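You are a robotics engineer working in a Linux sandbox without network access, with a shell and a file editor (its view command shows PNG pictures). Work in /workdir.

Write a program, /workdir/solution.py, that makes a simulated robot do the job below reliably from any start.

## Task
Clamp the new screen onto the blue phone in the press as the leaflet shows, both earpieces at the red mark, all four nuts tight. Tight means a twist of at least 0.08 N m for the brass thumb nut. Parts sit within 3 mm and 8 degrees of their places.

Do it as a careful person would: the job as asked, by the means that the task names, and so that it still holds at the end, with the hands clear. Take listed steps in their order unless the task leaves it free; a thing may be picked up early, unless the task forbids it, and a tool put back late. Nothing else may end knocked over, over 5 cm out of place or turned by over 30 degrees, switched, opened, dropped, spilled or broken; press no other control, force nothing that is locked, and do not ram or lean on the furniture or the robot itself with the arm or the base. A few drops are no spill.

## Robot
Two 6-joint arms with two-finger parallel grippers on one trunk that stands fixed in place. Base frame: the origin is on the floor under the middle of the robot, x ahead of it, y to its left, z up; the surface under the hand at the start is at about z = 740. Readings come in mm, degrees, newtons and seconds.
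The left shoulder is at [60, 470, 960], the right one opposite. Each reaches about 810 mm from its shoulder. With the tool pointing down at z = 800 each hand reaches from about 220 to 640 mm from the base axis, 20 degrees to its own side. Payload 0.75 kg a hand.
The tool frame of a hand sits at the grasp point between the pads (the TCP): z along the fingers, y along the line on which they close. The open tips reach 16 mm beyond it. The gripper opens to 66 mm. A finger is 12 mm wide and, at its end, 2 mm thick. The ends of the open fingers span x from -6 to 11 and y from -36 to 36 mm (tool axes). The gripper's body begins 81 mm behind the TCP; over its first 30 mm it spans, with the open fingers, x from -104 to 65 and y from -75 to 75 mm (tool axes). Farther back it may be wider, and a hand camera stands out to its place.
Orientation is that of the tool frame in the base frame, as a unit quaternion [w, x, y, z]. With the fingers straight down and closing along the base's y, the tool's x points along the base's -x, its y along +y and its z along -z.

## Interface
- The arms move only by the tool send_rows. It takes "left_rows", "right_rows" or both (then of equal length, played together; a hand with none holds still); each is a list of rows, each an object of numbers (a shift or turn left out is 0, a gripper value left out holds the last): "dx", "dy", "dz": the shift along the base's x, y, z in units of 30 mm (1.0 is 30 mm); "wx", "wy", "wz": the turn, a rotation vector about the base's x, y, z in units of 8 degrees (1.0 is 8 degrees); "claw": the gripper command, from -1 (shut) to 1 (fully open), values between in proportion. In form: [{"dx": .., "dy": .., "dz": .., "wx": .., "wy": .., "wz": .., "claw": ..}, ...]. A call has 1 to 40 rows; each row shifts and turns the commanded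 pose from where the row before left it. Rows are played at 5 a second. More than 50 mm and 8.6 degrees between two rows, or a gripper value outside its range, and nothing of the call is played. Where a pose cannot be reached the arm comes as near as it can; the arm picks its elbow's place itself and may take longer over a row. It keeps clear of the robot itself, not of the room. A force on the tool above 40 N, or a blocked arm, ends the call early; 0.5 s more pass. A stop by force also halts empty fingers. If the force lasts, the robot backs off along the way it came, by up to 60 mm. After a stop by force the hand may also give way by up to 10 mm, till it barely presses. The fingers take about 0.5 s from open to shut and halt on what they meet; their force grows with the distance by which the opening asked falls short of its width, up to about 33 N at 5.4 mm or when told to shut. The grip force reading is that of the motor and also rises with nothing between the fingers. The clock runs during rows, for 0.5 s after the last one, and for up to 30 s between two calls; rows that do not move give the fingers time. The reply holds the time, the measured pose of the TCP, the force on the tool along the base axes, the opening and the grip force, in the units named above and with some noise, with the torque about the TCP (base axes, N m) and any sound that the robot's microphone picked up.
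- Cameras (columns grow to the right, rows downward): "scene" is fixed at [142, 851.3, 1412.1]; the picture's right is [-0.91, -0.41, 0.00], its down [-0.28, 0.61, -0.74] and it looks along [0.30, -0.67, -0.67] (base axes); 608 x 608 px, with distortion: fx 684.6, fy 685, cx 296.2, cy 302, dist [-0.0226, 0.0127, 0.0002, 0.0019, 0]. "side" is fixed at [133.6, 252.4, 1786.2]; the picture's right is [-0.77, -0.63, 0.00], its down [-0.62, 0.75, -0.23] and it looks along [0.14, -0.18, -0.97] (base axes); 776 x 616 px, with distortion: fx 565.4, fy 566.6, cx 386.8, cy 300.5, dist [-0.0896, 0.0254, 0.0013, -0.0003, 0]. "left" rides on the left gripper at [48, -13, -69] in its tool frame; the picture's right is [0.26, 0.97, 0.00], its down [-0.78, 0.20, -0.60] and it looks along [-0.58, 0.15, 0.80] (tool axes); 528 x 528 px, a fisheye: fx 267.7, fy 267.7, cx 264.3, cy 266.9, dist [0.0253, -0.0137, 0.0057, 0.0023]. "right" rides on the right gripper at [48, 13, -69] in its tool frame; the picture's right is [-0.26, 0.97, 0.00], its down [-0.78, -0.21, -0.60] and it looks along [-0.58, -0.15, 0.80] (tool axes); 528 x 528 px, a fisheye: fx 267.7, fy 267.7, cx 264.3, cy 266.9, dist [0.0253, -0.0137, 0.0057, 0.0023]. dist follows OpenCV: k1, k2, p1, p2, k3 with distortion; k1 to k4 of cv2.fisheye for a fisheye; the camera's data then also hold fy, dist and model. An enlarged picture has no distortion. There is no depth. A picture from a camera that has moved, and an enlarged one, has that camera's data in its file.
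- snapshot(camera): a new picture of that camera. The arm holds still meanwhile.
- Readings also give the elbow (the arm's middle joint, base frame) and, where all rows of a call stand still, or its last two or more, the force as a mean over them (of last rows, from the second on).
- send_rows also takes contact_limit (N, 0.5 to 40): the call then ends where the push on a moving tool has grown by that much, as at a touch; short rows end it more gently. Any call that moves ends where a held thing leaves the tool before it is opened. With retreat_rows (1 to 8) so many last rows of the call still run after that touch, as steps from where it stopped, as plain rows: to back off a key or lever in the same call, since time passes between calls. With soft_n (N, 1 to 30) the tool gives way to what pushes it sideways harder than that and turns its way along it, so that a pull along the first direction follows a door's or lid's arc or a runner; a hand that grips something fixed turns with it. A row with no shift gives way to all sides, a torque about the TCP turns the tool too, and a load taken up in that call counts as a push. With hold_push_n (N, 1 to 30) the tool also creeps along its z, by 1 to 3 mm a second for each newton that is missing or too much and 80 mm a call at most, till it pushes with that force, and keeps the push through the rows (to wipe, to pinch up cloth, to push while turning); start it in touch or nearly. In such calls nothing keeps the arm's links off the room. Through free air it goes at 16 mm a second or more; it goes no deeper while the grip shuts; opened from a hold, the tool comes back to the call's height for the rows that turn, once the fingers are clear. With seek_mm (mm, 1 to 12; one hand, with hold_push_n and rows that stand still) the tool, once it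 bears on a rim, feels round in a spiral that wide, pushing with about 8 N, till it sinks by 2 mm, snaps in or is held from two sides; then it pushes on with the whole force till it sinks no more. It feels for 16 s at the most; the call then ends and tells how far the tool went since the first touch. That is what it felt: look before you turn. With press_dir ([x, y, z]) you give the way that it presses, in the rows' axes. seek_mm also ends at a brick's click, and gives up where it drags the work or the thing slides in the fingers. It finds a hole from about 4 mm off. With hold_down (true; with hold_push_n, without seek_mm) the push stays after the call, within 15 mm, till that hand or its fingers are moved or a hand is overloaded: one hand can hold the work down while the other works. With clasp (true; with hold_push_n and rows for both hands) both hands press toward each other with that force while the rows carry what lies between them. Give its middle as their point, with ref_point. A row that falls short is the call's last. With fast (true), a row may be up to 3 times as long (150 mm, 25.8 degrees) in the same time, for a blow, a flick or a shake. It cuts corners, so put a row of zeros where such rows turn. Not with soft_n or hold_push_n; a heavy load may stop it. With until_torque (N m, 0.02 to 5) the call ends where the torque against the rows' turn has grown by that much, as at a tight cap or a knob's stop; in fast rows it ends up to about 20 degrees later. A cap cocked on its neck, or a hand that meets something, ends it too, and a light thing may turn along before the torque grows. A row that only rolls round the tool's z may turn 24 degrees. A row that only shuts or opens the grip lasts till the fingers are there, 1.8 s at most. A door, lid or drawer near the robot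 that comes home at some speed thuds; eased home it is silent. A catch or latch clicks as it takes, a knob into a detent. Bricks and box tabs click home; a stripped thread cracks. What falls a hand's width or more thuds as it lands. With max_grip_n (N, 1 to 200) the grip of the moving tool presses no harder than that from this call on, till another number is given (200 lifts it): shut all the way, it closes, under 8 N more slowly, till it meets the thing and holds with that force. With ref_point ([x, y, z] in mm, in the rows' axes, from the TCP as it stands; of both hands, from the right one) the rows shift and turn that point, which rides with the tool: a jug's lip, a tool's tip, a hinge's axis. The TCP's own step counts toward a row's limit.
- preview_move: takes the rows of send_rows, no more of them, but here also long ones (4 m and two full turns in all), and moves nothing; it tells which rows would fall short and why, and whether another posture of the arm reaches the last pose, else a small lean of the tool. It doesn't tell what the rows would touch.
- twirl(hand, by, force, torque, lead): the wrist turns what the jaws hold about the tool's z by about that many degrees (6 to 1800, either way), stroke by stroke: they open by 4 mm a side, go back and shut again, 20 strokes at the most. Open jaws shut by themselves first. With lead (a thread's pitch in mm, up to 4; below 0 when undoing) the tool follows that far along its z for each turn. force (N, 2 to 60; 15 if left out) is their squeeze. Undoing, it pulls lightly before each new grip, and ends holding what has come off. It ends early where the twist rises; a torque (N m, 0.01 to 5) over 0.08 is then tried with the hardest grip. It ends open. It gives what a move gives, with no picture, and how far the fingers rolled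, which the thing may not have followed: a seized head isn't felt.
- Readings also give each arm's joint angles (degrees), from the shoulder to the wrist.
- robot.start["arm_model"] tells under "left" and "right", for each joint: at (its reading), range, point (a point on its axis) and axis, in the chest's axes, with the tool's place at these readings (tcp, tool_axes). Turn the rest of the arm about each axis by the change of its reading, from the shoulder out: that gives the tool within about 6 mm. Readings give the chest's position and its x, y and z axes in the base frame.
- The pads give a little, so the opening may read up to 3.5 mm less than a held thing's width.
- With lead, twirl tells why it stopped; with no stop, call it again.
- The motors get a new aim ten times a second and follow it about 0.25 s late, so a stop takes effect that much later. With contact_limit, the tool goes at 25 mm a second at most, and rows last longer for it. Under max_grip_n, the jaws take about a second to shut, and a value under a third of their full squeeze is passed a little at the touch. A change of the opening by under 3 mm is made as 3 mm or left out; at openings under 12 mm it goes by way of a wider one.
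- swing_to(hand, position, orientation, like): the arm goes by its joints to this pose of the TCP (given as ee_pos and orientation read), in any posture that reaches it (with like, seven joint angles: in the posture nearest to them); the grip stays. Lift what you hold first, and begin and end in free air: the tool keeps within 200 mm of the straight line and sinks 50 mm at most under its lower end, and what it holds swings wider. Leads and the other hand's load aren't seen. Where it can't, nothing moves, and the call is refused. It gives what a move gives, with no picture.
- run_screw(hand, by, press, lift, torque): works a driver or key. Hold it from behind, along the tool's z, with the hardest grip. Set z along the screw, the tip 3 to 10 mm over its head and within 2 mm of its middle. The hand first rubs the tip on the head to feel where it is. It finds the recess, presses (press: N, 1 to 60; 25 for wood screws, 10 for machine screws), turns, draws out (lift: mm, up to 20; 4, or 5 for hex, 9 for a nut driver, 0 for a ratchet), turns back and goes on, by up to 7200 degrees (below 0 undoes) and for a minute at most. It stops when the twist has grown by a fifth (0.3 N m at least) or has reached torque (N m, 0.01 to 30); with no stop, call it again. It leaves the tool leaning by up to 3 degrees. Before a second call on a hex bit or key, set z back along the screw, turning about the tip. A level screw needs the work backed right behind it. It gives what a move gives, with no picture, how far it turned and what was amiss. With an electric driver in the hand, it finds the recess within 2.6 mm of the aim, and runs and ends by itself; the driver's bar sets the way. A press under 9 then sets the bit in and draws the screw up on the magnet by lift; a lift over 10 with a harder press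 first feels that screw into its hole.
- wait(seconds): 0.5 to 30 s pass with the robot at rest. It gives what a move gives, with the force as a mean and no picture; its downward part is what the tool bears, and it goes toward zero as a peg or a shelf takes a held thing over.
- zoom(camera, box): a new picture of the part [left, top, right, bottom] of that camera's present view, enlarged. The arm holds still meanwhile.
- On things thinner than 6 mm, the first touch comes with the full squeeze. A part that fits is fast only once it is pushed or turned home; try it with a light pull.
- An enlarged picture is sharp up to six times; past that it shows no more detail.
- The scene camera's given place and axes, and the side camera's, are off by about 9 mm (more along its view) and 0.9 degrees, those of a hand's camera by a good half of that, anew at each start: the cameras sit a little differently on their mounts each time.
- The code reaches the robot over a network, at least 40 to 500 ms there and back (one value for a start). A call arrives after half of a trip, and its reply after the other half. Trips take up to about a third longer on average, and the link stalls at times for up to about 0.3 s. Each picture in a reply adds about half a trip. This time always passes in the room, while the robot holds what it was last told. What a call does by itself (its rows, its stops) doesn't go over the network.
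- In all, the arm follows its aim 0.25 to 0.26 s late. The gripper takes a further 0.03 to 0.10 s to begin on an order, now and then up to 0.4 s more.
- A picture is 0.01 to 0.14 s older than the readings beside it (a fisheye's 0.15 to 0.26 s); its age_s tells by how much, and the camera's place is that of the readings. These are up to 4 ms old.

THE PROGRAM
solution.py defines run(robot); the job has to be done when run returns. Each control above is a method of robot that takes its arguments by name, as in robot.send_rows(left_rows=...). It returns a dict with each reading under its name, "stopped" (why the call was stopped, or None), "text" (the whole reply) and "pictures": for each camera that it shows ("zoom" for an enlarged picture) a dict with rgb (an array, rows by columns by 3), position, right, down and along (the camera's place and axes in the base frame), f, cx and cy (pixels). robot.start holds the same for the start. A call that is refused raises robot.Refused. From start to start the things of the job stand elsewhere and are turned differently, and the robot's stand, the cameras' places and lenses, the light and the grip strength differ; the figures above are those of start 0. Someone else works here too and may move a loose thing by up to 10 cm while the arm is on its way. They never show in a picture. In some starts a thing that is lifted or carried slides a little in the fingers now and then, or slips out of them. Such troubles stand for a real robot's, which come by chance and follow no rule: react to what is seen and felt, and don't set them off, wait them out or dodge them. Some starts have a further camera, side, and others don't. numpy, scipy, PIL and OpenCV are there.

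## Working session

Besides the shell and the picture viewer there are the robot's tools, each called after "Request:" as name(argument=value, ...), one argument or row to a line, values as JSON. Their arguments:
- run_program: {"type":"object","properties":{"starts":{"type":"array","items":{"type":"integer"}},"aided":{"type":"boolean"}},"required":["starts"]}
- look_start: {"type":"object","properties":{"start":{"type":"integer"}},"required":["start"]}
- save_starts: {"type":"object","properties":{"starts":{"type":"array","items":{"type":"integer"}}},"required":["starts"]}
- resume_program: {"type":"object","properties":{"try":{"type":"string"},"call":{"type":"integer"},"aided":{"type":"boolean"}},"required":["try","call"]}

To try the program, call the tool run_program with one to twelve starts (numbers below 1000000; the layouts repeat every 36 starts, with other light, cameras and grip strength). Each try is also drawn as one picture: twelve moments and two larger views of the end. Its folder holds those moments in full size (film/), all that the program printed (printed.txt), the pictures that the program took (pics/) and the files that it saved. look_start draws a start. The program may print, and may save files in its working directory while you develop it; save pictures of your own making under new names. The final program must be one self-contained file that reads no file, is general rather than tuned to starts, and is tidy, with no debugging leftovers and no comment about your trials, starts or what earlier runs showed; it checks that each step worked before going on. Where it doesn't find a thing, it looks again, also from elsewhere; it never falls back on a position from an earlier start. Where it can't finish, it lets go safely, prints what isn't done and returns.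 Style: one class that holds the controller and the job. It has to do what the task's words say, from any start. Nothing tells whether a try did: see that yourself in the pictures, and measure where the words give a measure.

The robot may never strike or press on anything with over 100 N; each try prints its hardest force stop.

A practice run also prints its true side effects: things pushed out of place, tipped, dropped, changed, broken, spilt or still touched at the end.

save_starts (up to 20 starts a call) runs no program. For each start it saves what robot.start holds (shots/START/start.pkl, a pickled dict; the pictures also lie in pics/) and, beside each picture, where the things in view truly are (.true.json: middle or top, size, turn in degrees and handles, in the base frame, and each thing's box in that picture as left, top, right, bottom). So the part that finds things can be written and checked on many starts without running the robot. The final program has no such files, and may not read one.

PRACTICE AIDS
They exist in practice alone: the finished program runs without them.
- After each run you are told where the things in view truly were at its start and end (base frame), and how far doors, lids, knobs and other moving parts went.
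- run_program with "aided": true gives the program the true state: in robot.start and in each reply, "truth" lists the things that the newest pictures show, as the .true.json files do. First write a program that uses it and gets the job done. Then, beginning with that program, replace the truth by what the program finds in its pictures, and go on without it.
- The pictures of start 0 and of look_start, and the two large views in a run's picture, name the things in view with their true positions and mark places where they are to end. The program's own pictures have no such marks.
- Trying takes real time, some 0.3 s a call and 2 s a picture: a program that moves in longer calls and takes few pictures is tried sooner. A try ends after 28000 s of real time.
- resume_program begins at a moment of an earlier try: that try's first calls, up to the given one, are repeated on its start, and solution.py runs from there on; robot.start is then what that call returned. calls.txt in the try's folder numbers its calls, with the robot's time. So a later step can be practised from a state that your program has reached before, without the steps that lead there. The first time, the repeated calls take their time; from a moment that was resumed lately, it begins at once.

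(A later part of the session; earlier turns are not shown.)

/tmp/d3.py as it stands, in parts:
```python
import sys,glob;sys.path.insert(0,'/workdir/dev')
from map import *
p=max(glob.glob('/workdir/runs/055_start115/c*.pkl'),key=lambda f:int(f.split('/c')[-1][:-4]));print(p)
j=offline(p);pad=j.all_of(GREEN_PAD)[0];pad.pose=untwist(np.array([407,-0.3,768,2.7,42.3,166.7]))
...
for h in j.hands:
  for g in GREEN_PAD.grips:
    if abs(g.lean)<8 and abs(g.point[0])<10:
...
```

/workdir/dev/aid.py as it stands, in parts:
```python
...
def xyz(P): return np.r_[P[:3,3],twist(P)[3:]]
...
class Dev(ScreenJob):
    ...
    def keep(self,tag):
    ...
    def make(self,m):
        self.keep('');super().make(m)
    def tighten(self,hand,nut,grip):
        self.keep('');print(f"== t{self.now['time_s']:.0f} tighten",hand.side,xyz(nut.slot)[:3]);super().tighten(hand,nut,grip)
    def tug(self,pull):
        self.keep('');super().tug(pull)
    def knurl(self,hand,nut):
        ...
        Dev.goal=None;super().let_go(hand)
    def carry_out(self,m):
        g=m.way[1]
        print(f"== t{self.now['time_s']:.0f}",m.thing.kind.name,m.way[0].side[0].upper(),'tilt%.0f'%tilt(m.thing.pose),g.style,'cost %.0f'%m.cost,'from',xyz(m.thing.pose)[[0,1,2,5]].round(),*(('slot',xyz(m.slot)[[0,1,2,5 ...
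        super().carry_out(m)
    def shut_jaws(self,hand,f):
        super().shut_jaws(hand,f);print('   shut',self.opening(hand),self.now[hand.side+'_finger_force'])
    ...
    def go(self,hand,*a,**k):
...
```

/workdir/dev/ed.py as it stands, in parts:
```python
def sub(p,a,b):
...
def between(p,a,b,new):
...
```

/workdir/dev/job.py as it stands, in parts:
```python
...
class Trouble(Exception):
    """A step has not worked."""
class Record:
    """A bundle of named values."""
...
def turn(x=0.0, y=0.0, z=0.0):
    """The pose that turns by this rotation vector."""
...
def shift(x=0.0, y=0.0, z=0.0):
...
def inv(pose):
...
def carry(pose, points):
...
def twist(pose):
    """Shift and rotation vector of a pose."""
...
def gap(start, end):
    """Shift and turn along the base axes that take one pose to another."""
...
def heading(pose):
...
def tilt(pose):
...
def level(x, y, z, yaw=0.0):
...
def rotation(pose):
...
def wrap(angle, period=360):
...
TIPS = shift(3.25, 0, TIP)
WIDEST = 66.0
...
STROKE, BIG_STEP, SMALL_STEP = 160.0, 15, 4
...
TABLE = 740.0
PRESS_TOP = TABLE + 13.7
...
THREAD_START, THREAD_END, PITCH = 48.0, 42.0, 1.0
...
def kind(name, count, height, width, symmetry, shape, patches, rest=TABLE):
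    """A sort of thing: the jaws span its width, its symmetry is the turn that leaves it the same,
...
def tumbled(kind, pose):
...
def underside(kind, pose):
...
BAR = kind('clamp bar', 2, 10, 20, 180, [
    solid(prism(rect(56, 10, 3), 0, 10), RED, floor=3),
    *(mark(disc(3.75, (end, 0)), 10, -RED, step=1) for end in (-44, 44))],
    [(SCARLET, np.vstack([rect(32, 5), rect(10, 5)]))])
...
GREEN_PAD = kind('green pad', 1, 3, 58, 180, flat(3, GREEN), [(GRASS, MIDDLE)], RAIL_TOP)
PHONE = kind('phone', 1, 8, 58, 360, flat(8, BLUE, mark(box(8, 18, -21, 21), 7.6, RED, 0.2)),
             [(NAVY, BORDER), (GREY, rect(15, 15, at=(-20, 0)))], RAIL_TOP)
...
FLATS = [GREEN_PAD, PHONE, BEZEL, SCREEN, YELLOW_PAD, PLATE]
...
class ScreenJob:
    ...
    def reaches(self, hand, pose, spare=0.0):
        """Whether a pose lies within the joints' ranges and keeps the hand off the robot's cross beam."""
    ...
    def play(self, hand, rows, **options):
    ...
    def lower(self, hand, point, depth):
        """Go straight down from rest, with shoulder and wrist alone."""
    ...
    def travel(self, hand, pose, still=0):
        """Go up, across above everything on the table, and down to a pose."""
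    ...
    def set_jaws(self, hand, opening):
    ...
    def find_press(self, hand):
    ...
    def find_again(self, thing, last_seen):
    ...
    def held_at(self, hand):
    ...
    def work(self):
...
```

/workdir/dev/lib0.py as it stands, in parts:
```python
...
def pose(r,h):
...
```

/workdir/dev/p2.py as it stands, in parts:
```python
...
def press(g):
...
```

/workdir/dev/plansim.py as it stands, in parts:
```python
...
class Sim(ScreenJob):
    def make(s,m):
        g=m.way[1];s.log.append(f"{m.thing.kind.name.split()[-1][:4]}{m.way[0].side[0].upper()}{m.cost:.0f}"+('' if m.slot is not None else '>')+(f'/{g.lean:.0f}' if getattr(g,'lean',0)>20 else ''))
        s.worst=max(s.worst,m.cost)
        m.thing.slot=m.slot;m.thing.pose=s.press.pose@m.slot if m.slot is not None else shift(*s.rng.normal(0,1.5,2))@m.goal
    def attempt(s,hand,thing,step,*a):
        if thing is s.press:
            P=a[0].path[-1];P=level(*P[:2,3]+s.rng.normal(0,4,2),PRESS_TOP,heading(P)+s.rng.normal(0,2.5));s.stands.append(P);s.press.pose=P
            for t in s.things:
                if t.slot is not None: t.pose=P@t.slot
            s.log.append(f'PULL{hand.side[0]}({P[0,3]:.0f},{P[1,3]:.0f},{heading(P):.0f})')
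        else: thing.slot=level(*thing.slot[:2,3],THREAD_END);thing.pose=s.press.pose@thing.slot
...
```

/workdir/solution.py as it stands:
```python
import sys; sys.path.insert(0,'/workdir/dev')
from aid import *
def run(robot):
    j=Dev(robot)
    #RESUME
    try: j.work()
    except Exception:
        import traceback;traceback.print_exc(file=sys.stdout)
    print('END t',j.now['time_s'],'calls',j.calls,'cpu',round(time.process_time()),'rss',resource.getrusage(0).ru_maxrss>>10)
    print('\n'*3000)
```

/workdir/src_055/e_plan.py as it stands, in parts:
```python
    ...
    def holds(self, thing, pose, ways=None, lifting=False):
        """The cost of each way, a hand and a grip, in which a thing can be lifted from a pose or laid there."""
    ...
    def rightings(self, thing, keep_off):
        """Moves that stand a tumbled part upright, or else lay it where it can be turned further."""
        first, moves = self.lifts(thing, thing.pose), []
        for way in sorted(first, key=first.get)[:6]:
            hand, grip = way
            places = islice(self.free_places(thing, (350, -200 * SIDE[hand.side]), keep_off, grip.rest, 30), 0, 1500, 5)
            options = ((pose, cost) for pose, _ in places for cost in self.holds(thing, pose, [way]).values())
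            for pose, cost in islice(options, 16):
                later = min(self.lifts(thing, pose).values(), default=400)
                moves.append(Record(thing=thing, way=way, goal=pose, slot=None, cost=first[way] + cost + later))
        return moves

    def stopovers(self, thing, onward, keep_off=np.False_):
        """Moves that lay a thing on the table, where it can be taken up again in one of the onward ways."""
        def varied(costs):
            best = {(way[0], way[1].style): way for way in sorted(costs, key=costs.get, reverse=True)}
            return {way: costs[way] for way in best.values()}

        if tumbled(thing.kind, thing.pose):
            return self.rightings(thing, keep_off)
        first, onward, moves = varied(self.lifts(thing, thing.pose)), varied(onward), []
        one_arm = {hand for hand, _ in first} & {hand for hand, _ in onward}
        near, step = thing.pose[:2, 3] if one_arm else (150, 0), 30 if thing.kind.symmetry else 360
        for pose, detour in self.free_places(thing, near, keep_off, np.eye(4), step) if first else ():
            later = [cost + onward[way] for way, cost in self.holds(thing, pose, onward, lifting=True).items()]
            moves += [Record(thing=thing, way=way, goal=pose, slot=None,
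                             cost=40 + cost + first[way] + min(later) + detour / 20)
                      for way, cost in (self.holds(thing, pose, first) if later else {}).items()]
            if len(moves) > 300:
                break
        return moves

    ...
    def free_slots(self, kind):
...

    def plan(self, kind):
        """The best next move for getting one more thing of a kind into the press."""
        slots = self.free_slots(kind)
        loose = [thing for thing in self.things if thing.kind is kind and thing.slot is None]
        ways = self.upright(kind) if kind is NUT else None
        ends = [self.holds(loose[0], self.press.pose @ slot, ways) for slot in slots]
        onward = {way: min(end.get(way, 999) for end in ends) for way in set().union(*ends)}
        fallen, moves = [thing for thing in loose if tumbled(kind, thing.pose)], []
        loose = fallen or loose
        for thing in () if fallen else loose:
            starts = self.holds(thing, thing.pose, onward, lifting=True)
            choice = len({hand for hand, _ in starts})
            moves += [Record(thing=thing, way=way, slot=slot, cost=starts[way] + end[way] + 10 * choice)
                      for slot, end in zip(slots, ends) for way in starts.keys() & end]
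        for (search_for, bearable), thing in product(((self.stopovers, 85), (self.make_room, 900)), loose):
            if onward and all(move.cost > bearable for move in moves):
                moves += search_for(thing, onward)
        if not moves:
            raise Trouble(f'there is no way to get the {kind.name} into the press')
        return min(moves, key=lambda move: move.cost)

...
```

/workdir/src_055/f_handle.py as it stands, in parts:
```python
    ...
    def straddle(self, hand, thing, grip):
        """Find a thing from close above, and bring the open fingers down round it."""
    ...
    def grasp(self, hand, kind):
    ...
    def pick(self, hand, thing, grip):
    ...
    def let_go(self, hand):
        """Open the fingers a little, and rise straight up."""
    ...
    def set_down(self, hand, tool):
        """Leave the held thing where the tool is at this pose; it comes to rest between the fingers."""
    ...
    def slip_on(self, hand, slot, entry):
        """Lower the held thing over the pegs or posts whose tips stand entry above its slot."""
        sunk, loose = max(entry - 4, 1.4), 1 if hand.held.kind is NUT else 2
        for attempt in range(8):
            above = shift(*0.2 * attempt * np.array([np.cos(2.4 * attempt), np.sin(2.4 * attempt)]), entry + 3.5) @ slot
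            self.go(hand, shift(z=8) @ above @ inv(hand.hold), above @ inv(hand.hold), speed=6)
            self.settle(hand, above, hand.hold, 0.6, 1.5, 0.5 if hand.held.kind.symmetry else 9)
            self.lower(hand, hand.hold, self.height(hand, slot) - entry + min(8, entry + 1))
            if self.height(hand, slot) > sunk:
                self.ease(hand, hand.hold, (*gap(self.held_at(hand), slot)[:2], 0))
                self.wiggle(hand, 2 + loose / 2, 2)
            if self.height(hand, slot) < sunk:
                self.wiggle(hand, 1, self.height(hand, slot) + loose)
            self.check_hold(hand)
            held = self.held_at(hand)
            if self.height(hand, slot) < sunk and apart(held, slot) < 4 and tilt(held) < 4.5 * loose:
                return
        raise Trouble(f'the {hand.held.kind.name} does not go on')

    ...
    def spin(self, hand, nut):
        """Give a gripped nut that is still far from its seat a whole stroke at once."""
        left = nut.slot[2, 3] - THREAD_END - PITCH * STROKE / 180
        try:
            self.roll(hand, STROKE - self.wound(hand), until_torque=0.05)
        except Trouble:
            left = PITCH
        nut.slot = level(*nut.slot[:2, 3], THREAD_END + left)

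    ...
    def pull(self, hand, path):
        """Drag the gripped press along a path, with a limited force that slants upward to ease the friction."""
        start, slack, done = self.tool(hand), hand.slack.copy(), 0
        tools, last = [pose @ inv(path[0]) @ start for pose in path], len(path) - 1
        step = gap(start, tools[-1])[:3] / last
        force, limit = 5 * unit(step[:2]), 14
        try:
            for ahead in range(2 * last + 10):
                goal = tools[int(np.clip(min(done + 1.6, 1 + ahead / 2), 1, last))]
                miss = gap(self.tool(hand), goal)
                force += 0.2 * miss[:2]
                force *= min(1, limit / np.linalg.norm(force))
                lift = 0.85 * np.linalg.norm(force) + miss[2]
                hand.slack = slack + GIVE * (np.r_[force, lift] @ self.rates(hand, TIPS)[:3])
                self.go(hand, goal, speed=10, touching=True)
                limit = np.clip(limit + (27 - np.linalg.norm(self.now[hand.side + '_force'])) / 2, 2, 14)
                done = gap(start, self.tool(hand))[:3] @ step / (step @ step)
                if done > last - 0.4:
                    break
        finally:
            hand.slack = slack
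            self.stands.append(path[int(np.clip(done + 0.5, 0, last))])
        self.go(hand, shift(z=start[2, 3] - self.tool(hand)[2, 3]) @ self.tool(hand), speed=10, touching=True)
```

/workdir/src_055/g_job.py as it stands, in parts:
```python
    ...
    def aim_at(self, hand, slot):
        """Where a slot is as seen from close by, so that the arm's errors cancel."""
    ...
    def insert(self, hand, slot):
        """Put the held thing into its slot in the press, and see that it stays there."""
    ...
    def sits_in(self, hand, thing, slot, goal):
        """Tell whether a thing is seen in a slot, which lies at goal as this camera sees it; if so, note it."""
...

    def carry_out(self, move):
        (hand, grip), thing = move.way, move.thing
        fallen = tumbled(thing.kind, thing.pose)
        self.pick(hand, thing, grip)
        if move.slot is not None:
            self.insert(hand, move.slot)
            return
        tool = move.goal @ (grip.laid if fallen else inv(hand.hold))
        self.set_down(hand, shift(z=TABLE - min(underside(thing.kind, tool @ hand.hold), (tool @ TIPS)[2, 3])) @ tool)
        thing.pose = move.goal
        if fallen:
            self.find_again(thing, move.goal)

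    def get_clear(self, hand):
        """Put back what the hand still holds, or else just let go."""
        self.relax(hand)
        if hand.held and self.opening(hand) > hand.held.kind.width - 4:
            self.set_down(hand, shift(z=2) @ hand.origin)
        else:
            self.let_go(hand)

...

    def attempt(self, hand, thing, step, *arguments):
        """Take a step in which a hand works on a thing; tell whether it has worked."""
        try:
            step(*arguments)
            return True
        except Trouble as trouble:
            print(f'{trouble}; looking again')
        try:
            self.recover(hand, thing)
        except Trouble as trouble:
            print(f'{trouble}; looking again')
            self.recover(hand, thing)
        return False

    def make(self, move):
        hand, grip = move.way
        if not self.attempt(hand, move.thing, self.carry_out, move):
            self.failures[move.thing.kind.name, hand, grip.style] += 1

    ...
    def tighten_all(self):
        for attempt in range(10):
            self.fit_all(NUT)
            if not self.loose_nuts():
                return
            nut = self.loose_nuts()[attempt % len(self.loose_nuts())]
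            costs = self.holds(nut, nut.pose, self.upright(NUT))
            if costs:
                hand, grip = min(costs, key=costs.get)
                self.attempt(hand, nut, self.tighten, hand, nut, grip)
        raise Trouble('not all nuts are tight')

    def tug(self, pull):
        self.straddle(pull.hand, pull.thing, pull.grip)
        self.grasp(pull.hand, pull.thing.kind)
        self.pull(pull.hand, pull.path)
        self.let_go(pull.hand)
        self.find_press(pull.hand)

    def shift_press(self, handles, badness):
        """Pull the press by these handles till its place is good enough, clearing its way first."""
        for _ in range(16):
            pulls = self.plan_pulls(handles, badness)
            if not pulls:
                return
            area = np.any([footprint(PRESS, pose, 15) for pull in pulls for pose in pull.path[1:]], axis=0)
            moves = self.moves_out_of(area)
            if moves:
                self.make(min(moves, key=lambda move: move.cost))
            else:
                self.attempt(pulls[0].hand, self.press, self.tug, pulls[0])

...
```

View /tmp/a.png

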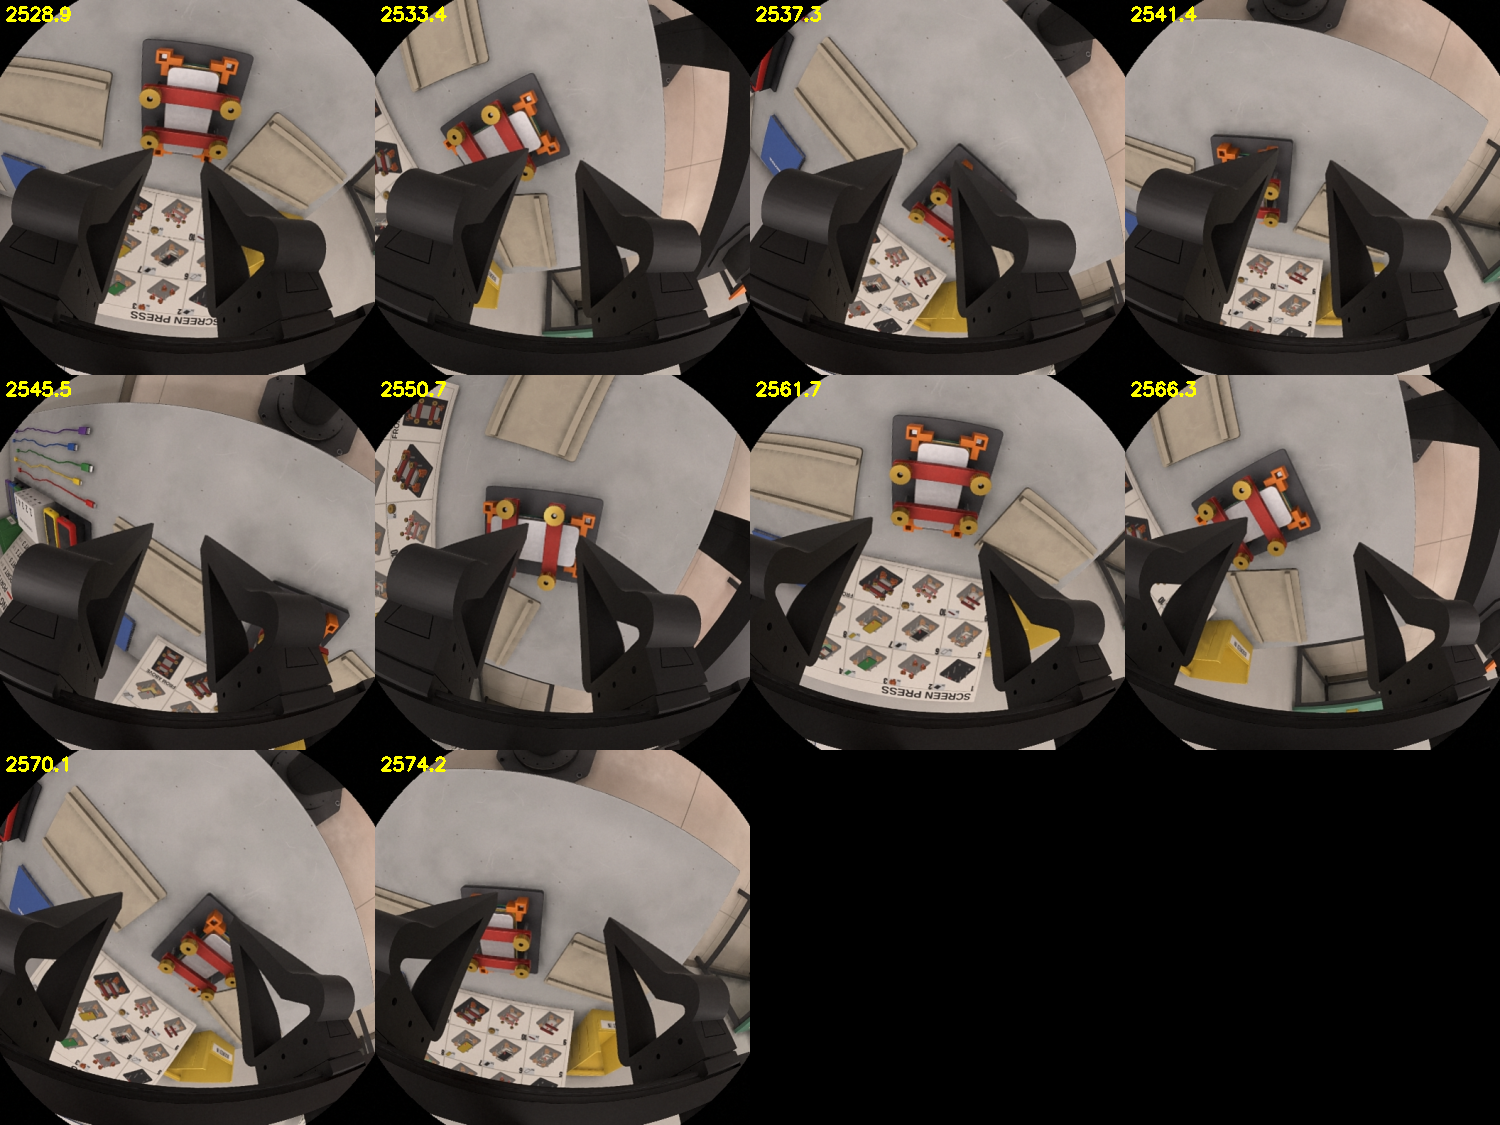

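```bash
cd /workdir; sed -n '/t1062 thumb/,/t1309 thumb/p' runs/055_start120/printed.txt | cut -c1-110 | grep -v 'settle\|lower' | tail -42; cat > /tmp/d5.py <<'E'
import glob,re,numpy as np,collections
C=collections.Counter();H=[]
for f in sorted(glob.glob('/workdir/runs/05[145]_*/printed.txt')):
    for b in open(f).read().split('\n== ')[1:]:
        L=b.split('\n')
        if 'thumb nut' in L[0] and 'slot' in L[0] and 'aim_at' in b:
            n=sum('settle' in l for l in L);C[n]+=1
            v=lambda l:np.array(re.findall(r'\[([^\[\]]*)\]',l)[-2 if 'wiggle' in l or 'lower' in l else -1].split(),float)
            hs=[round(v(a)[2]+v(c)[2],1) for a,c in zip(L,L[1:]) if 'wiggle' in a and 'check_hold' in c]
            if n>1: print(f.split('/')[-2],L[0][:6],hs,'NOT' if 'not in its place' in b else '')
            H+=hs[-1:]
print(sorted(C.items()),np.percentile(H,[0,5,25,50,75,95,100]))
E
python3 /tmp/d5.py
```

```text
== t1062 thumb nut L tilt0 (3, 0, 0, 0) cost 13 from [255. -75. 740.   0.] slot [30. 44. 48.  0.]
  [93] t1078 locate thumb  0.94/85 [-1.2  0.6 -0.4  0.1 -0.  -0.1]
   shut 22.7 23.8
  [94] t1087 check_hold thumb  0.87/47 [ 0.7  1.3 -1.4 -0.2  0.3  0.5]
  [95] t1093 check_hold thumb  0.86/47 [-0.9 -0.2  0.9 -0.1 -0.  -0.3]
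  [96] t1093 aim_at press 0.94/91 [ 0.8  0.2 -0.1  0.5 -0.1 -0.1]
     wiggle  [-0.9 -0.3  0.5 -0.1  0.5  0.2] [-10.  11.   6.]
  [97] t1107 check_hold thumb  0.88/49 [-0.7 -0.3  1.  -0.  -0.   0.3]
     wiggle  [-0.  -0.3  1.   0.   0.1  0. ] [-10.  12.   5.]
     wiggle  [ 0.1 -0.2  0.9  0.2  0.   0.1] [-11.  12.   8.]
  [98] t1121 check_hold thumb  0.88/49 [-1.7  0.   0.7 -0.  -0.   0.2]
     wiggle  [-0.9 -0.5  1.7  0.3  0.1  4.8] [ 7. -8. 11.]
  [99] t1136 check_hold thumb  0.89/60 [-1.1 -0.1  0.5 -0.2  0.1 -0.1]
     wiggle  [ 0.  -0.4  2.   0.2  0.1 -0. ] [-3.  4.  8.]
  [100] t1146 check_hold thumb  0.88/60 [-1.7 -0.1  0.2 -0.1 -0.   0. ]
     wiggle  [-1.  -0.3  0.   0.4  0.1  4.7] [ 6. -7. 10.]
     wiggle  [-1.  -0.2 -0.3  0.5 -0.   4.6] [-10.  11.   6.]
  [101] t1165 check_hold thumb  0.89/60 [-0.7  0.   2.1 -0.3 -0.1  0.1]
     wiggle  [-0.1 -0.3  1.3 -0.   0.3  3.3] [ 1. -1.  6.]
     wiggle  [-0.  -0.3  1.2 -0.   0.3  3.3] [-14.  15.   7.]
  [102] t1188 check_hold thumb  0.88/60 [-1.3  0.   0.3 -0.1 -0.  -0.1]
     wiggle  [-0.2 -0.2  1.5 -0.1 -0.3  2.7] [ 1. -3.  8.]
  [103] t1207 check_hold thumb  0.89/60 [-1.1  0.  -0.   0.   0.1  0. ]
     wiggle  [-1.6 -0.1  1.8  0.1  0.  -2.7] [  8. -10.   6.]
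  [104] t1228 check_hold thumb  0.89/61 [ 0.4 -0.2  0.5 -0.2  0.1  0. ]
the thumb nut does not go on; looking again
   sight True [397.67  12.7  -10.14]
  [105] t1266 inspect 1.00 [243. -75. 740.] -> 0.98 [246. -72. 740.] tilt 0
   found thumb nut [245.7 -71.9 740.    0.    0.   -3.3] 0.98
SAVED c665 t 1266.2 call 665
== t1266 thumb nut R tilt0 (3, 90, 0, 0) cost 51 from [ 304. -368.  740.   -0.] to [270.   0.   0.]
  [106] t1278 locate thumb  0.98/88 [-1.3 -1.   0.4  0.   0.  -5.2]
   shut 22.7 24.0
  [107] t1291 check_hold thumb  0.91/64 [-0.3 -0.3  0.4 -0.   0.2  0.4]
SAVED c686 t 1308.8 call 686
== t1309 thumb nut L tilt0 (3, 270, 0, 0) cost 10 from [270.   0. 740.   0.] slot [30. 44. 48.  0.]
051_start15 t1108  [np.float64(4.1), np.float64(4.1), np.float64(3.8), np.float64(0.4)] 
051_start44 t1090  [np.float64(3.0), np.float64(0.2)] 
051_start44 t1248  [np.float64(2.0), np.float64(-0.4)] 
051_start44 t1350  [np.float64(0.2), np.float64(2.2), np.float64(-0.5)] 
051_start52 t1554  [np.float64(-1.0), np.float64(-0.5)] 
051_start52 t1654  [np.float64(1.6), np.float64(0.1)] 
054_start76 t1262  [np.float64(2.3), np.float64(1.1)] 
054_start77 t1091  [np.float64(2.4), np.float64(0.3)] 
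054_start78 t1501  [np.float64(1.6), np.float64(1.4), np.float64(4.7), np.float64(1.2)] 
054_start80 t1161  [np.float64(2.9), np.float64(-0.6)] 
054_start86 t1989  [np.float64(4.2), np.float64(2.4)] 
054_start89 t1741  [np.float64(2.0), np.float64(1.0)] 
055_start116 t1231  [np.float64(1.5), np.float64(4.3), np.float64(4.4), np.float64(1.4)] 
055_start120 t1062  [np.float64(1.5), np.float64(1.6), np.float64(2.2), np.float64(2.2), np.float64(1.8), np.float64(1.5), np.float64(1.5), np.float64(2.3)] 
[(0, 2), (1, 124), (2, 8), (3, 2), (4, 3), (8, 1)] [-2.5   -0.745 -0.1    0.3    0.7    1.1    2.4  ]
```

```bash
cd /workdir; cat > /tmp/e3.py <<'E'
from ed import *
sub('f_handle.py',"sunk, loose = max(entry - 4, 1.4)","sunk, loose = max(entry - 4, 1.9)")
sub('f_handle.py','''        """Give a gripped nut that is still far from its seat a whole stroke at once."""
        left = nut.slot[2, 3] - THREAD_END - PITCH * STROKE / 180
''','''        """Give a gripped nut that is still far from its seat a whole stroke at once, leaning on it lightly."""
        left = nut.slot[2, 3] - THREAD_END - PITCH * STROKE / 180
        self.lower(hand, TIPS, 2)
''')
sub('f_handle.py',"""            self.stands.append(path[int(np.clip(done + 0.5, 0, last))])
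""","""            nearest = int(np.clip(done + 0.5, 0, last))
            self.stands.append(shift(*gap(tools[nearest], self.tool(hand))[:2]) @ path[nearest])
""")
sub('e_plan.py',"""                moves.append(Record(thing=thing, way=way, goal=pose, slot=None, cost=first[way] + cost + later))
""","""                moves.append(Record(step=self.lay_aside, thing=thing, way=way, goal=pose,
                                    cost=first[way] + cost + later))
""")
sub('e_plan.py',"""            moves += [Record(thing=thing, way=way, goal=pose, slot=None,
""","""            moves += [Record(step=self.lay_aside, thing=thing, way=way, goal=pose,
""")
sub('e_plan.py',"""            moves += [Record(thing=thing, way=way, slot=slot, cost=starts[way] + end[way] + 10 * choice)
""","""            moves += [Record(step=self.fit_in, thing=thing, way=way, goal=slot,
                             cost=starts[way] + end[way] + 10 * choice)
""")
sub('e_plan.py',"""        for (search_for, bearable), thing in product(((self.stopovers, 85), (self.make_room, 900)), loose):
""","""        moves += self.nudges(loose[0]) if kind in FLATS else []
        for (search_for, bearable), thing in product(((self.stopovers, 85), (self.make_room, 900)), loose):
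""")
sub('e_plan.py',"""    def plan(self, kind):
""",'''    def nudges(self, thing):
        """Moves that push a flat part into its slot, if it leans on the stops there with one long edge."""
        moves = []
        for slot in self.free_slots(thing.kind):
            goal = self.press.pose @ slot
            along, across, _, roll, _, yaw = twist(inv(goal) @ thing.pose)
            if abs(along) < 8 and abs(across) < 20 and 15 < abs(roll) < 45 and abs(yaw) < 12:
                for (hand, grip), cost in self.holds(thing, goal).items():
                    tool = inv(thing.pose) @ goal @ shift(0, across, 4 - grip.tips) @ grip.laid
                    doubt = 60 * self.failures[thing.kind.name, hand, None]
                    moves.append(Record(step=self.nudge, thing=thing, goal=slot, cost=cost + doubt,
                                        way=(hand, Record(pose=tool, tips=-28, style=None))))
        return moves

    def plan(self, kind):
''')
between('g_job.py',"    def carry_out(self, move):","    def get_clear(",'''    def fit_in(self, hand, thing, grip, slot):
        self.pick(hand, thing, grip)
        self.insert(hand, slot)

    def lay_aside(self, hand, thing, grip, goal):
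        fallen = tumbled(thing.kind, thing.pose)
        self.pick(hand, thing, grip)
        tool = goal @ (grip.laid if fallen else inv(hand.hold))
        self.set_down(hand, shift(z=TABLE - min(underside(thing.kind, tool @ hand.hold), (tool @ TIPS)[2, 3])) @ tool)
        thing.pose = goal
        if fallen:
            self.find_again(thing, goal)

    def nudge(self, hand, thing, grip, slot):
        """Push a flat part off the stops with one of the open fingers, and give it room to drop between them."""
        self.straddle(hand, thing, grip)
        goal, start = self.aim_at(hand, slot), self.tool(hand)
        across = -carry(inv(goal), thing.pose[:3, 3])[1]
        pushes = across + 11 * np.sign(across), across - 2 * np.sign(across)
        self.go(hand, *(shift(*push * goal[:3, 1]) @ start for push in pushes), speed=3, touching=True)
        self.let_go(hand)
        if not self.sits_in(hand, thing, slot, goal):
            raise Trouble(f'the {thing.kind.name} is not in its place')

''')
sub('g_job.py',"if not self.attempt(hand, move.thing, self.carry_out, move):","if not self.attempt(move.step, hand, move.thing, grip, move.goal):")
sub('g_job.py','''    def attempt(self, hand, thing, step, *arguments):''','''    def attempt(self, step, hand, thing, *arguments):''')
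sub('g_job.py',"            step(*arguments)\n","            step(hand, thing, *arguments)\n")
sub('g_job.py',"self.attempt(hand, nut, self.tighten, hand, nut, grip)","self.attempt(self.tighten, hand, nut, grip)")
between('g_job.py',"    def tug(self, pull):","    def shift_press(",'''    def tug(self, hand, press, pull):
        self.straddle(hand, pull.thing, pull.grip)
        self.grasp(hand, pull.thing.kind)
        self.pull(hand, pull.path)
        self.let_go(hand)
        self.find_press(hand)

''')
sub('g_job.py',"self.attempt(pulls[0].hand, self.press, self.tug, pulls[0])","self.attempt(self.tug, pulls[0].hand, self.press, pulls[0])")
# dev
A='/workdir/dev/aid.py'
between(A,"    def carry_out(self,m):","    def shut_jaws(","")
sub(A,"        self.keep('');super().make(m)\n","""        self.keep('');g=m.way[1];aside=m.step.__name__=='lay_aside'
        print(f"== t{self.now['time_s']:.0f}",m.thing.kind.name,m.way[0].side[0].upper(),'tilt%.0f'%tilt(m.thing.pose),g.style or 'NUDGE','cost %.0f'%m.cost,'from',xyz(m.thing.pose)[[0,1,2,5]].round(),*(('to',xyz(m.goal)[[0,1,5]].round()) if aside else ('slot',xyz(m.goal)[[0,1,2,5]].round())))
        super().make(m)
""")
sub(A,"""    def tug(self,pull):
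        self.keep('');super().tug(pull)""","""    def tug(self,*a):
        self.keep('');super().tug(*a)""")
S='/workdir/dev/plansim.py'
sub(S,"        g=m.way[1];s.log","        m.slot=None if m.step.__name__=='lay_aside' else m.goal\n        g=m.way[1];s.log")
sub(S,"def attempt(s,hand,thing,step,*a):","def attempt(s,step,hand,thing,*a):")
E
PYTHONPATH=dev python3 /tmp/e3.py; python3 dev/build.py; cat >> /tmp/d3.py <<'E'
m=j.plan(GREEN_PAD);print(m.step.__name__,m.way[0].side,m.cost,xyz(inv(j.press.pose)@pad.pose@m.way[1].pose@TIPS))
E
python3 /tmp/d3.py | tail -1; grep -n 'slot' dev/rightsim.py | head
```

```text
nudge left 15.102651772727212 [ -1.64 -12.91   7.     0.   180.     0.  ]
```

```bash
cd /workdir; cat > dev/dropflat.py <<'E'
import sys; sys.path.insert(0,'/workdir/dev')
from aid import *
class Drop(Dev):
    def insert(s,hand,slot):
        kind=hand.held.kind
        if kind in FLATS+[BAR] and s.drops[kind.name]<(2 if kind in(GREEN_PAD,PHONE,BAR) else 1):
            s.drops[kind.name]+=1;r=s.rng;goal=s.press.pose@slot;here=s.held_at(hand)
            for _ in range(100):
                if r.random()<0.6 and kind is not BAR:
                    side=r.choice([-1,1]);how='dip'
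                    P=s.press.pose@shift(r.normal(0,1),-side*r.uniform(4,10),r.uniform(36,50))@turn(x=-side*r.uniform(0,12))@rotation(slot)
                else:
                    a=r.uniform(0.35,1);how='route %.2f'%a
                    P=level(*((1-a)*here[:2,3]+a*goal[:2,3]),PRESS_TOP+r.uniform(72,85),heading(goal)+(1-a)*wrap(heading(here)-heading(goal)))
                tool=P@inv(hand.hold)
                if s.reaches(hand,tool,2): break
            if how=='dip': s.travel(hand,shift(z=25)@tool);s.go(hand,tool,speed=8)
            else: s.travel(hand,tool)
            s.set_jaws(hand,WIDEST);print(f"== t{s.now['time_s']:.0f} DROP",kind.name,how,xyz(inv(s.press.pose)@P).round());s.play(hand,[{}]*3);raise Trouble('dropped '+kind.name+' '+how)
        super().insert(hand,slot)
    def steps(s): return super().steps()[:9]
def run(robot):
    j=Drop(robot);j.rng=np.random.default_rng(int(abs(robot.start['left_ee_pos'][0])*10));j.drops=Counter()
    try: j.work()
    except Exception:
        import traceback;traceback.print_exc(file=sys.stdout)
    print('END t',j.now['time_s'],'calls',j.calls,'cpu',round(time.process_time()))
    print('\n'*3000)
E
cp dev/dropflat.py solution.py
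```

```text
(no output)
```

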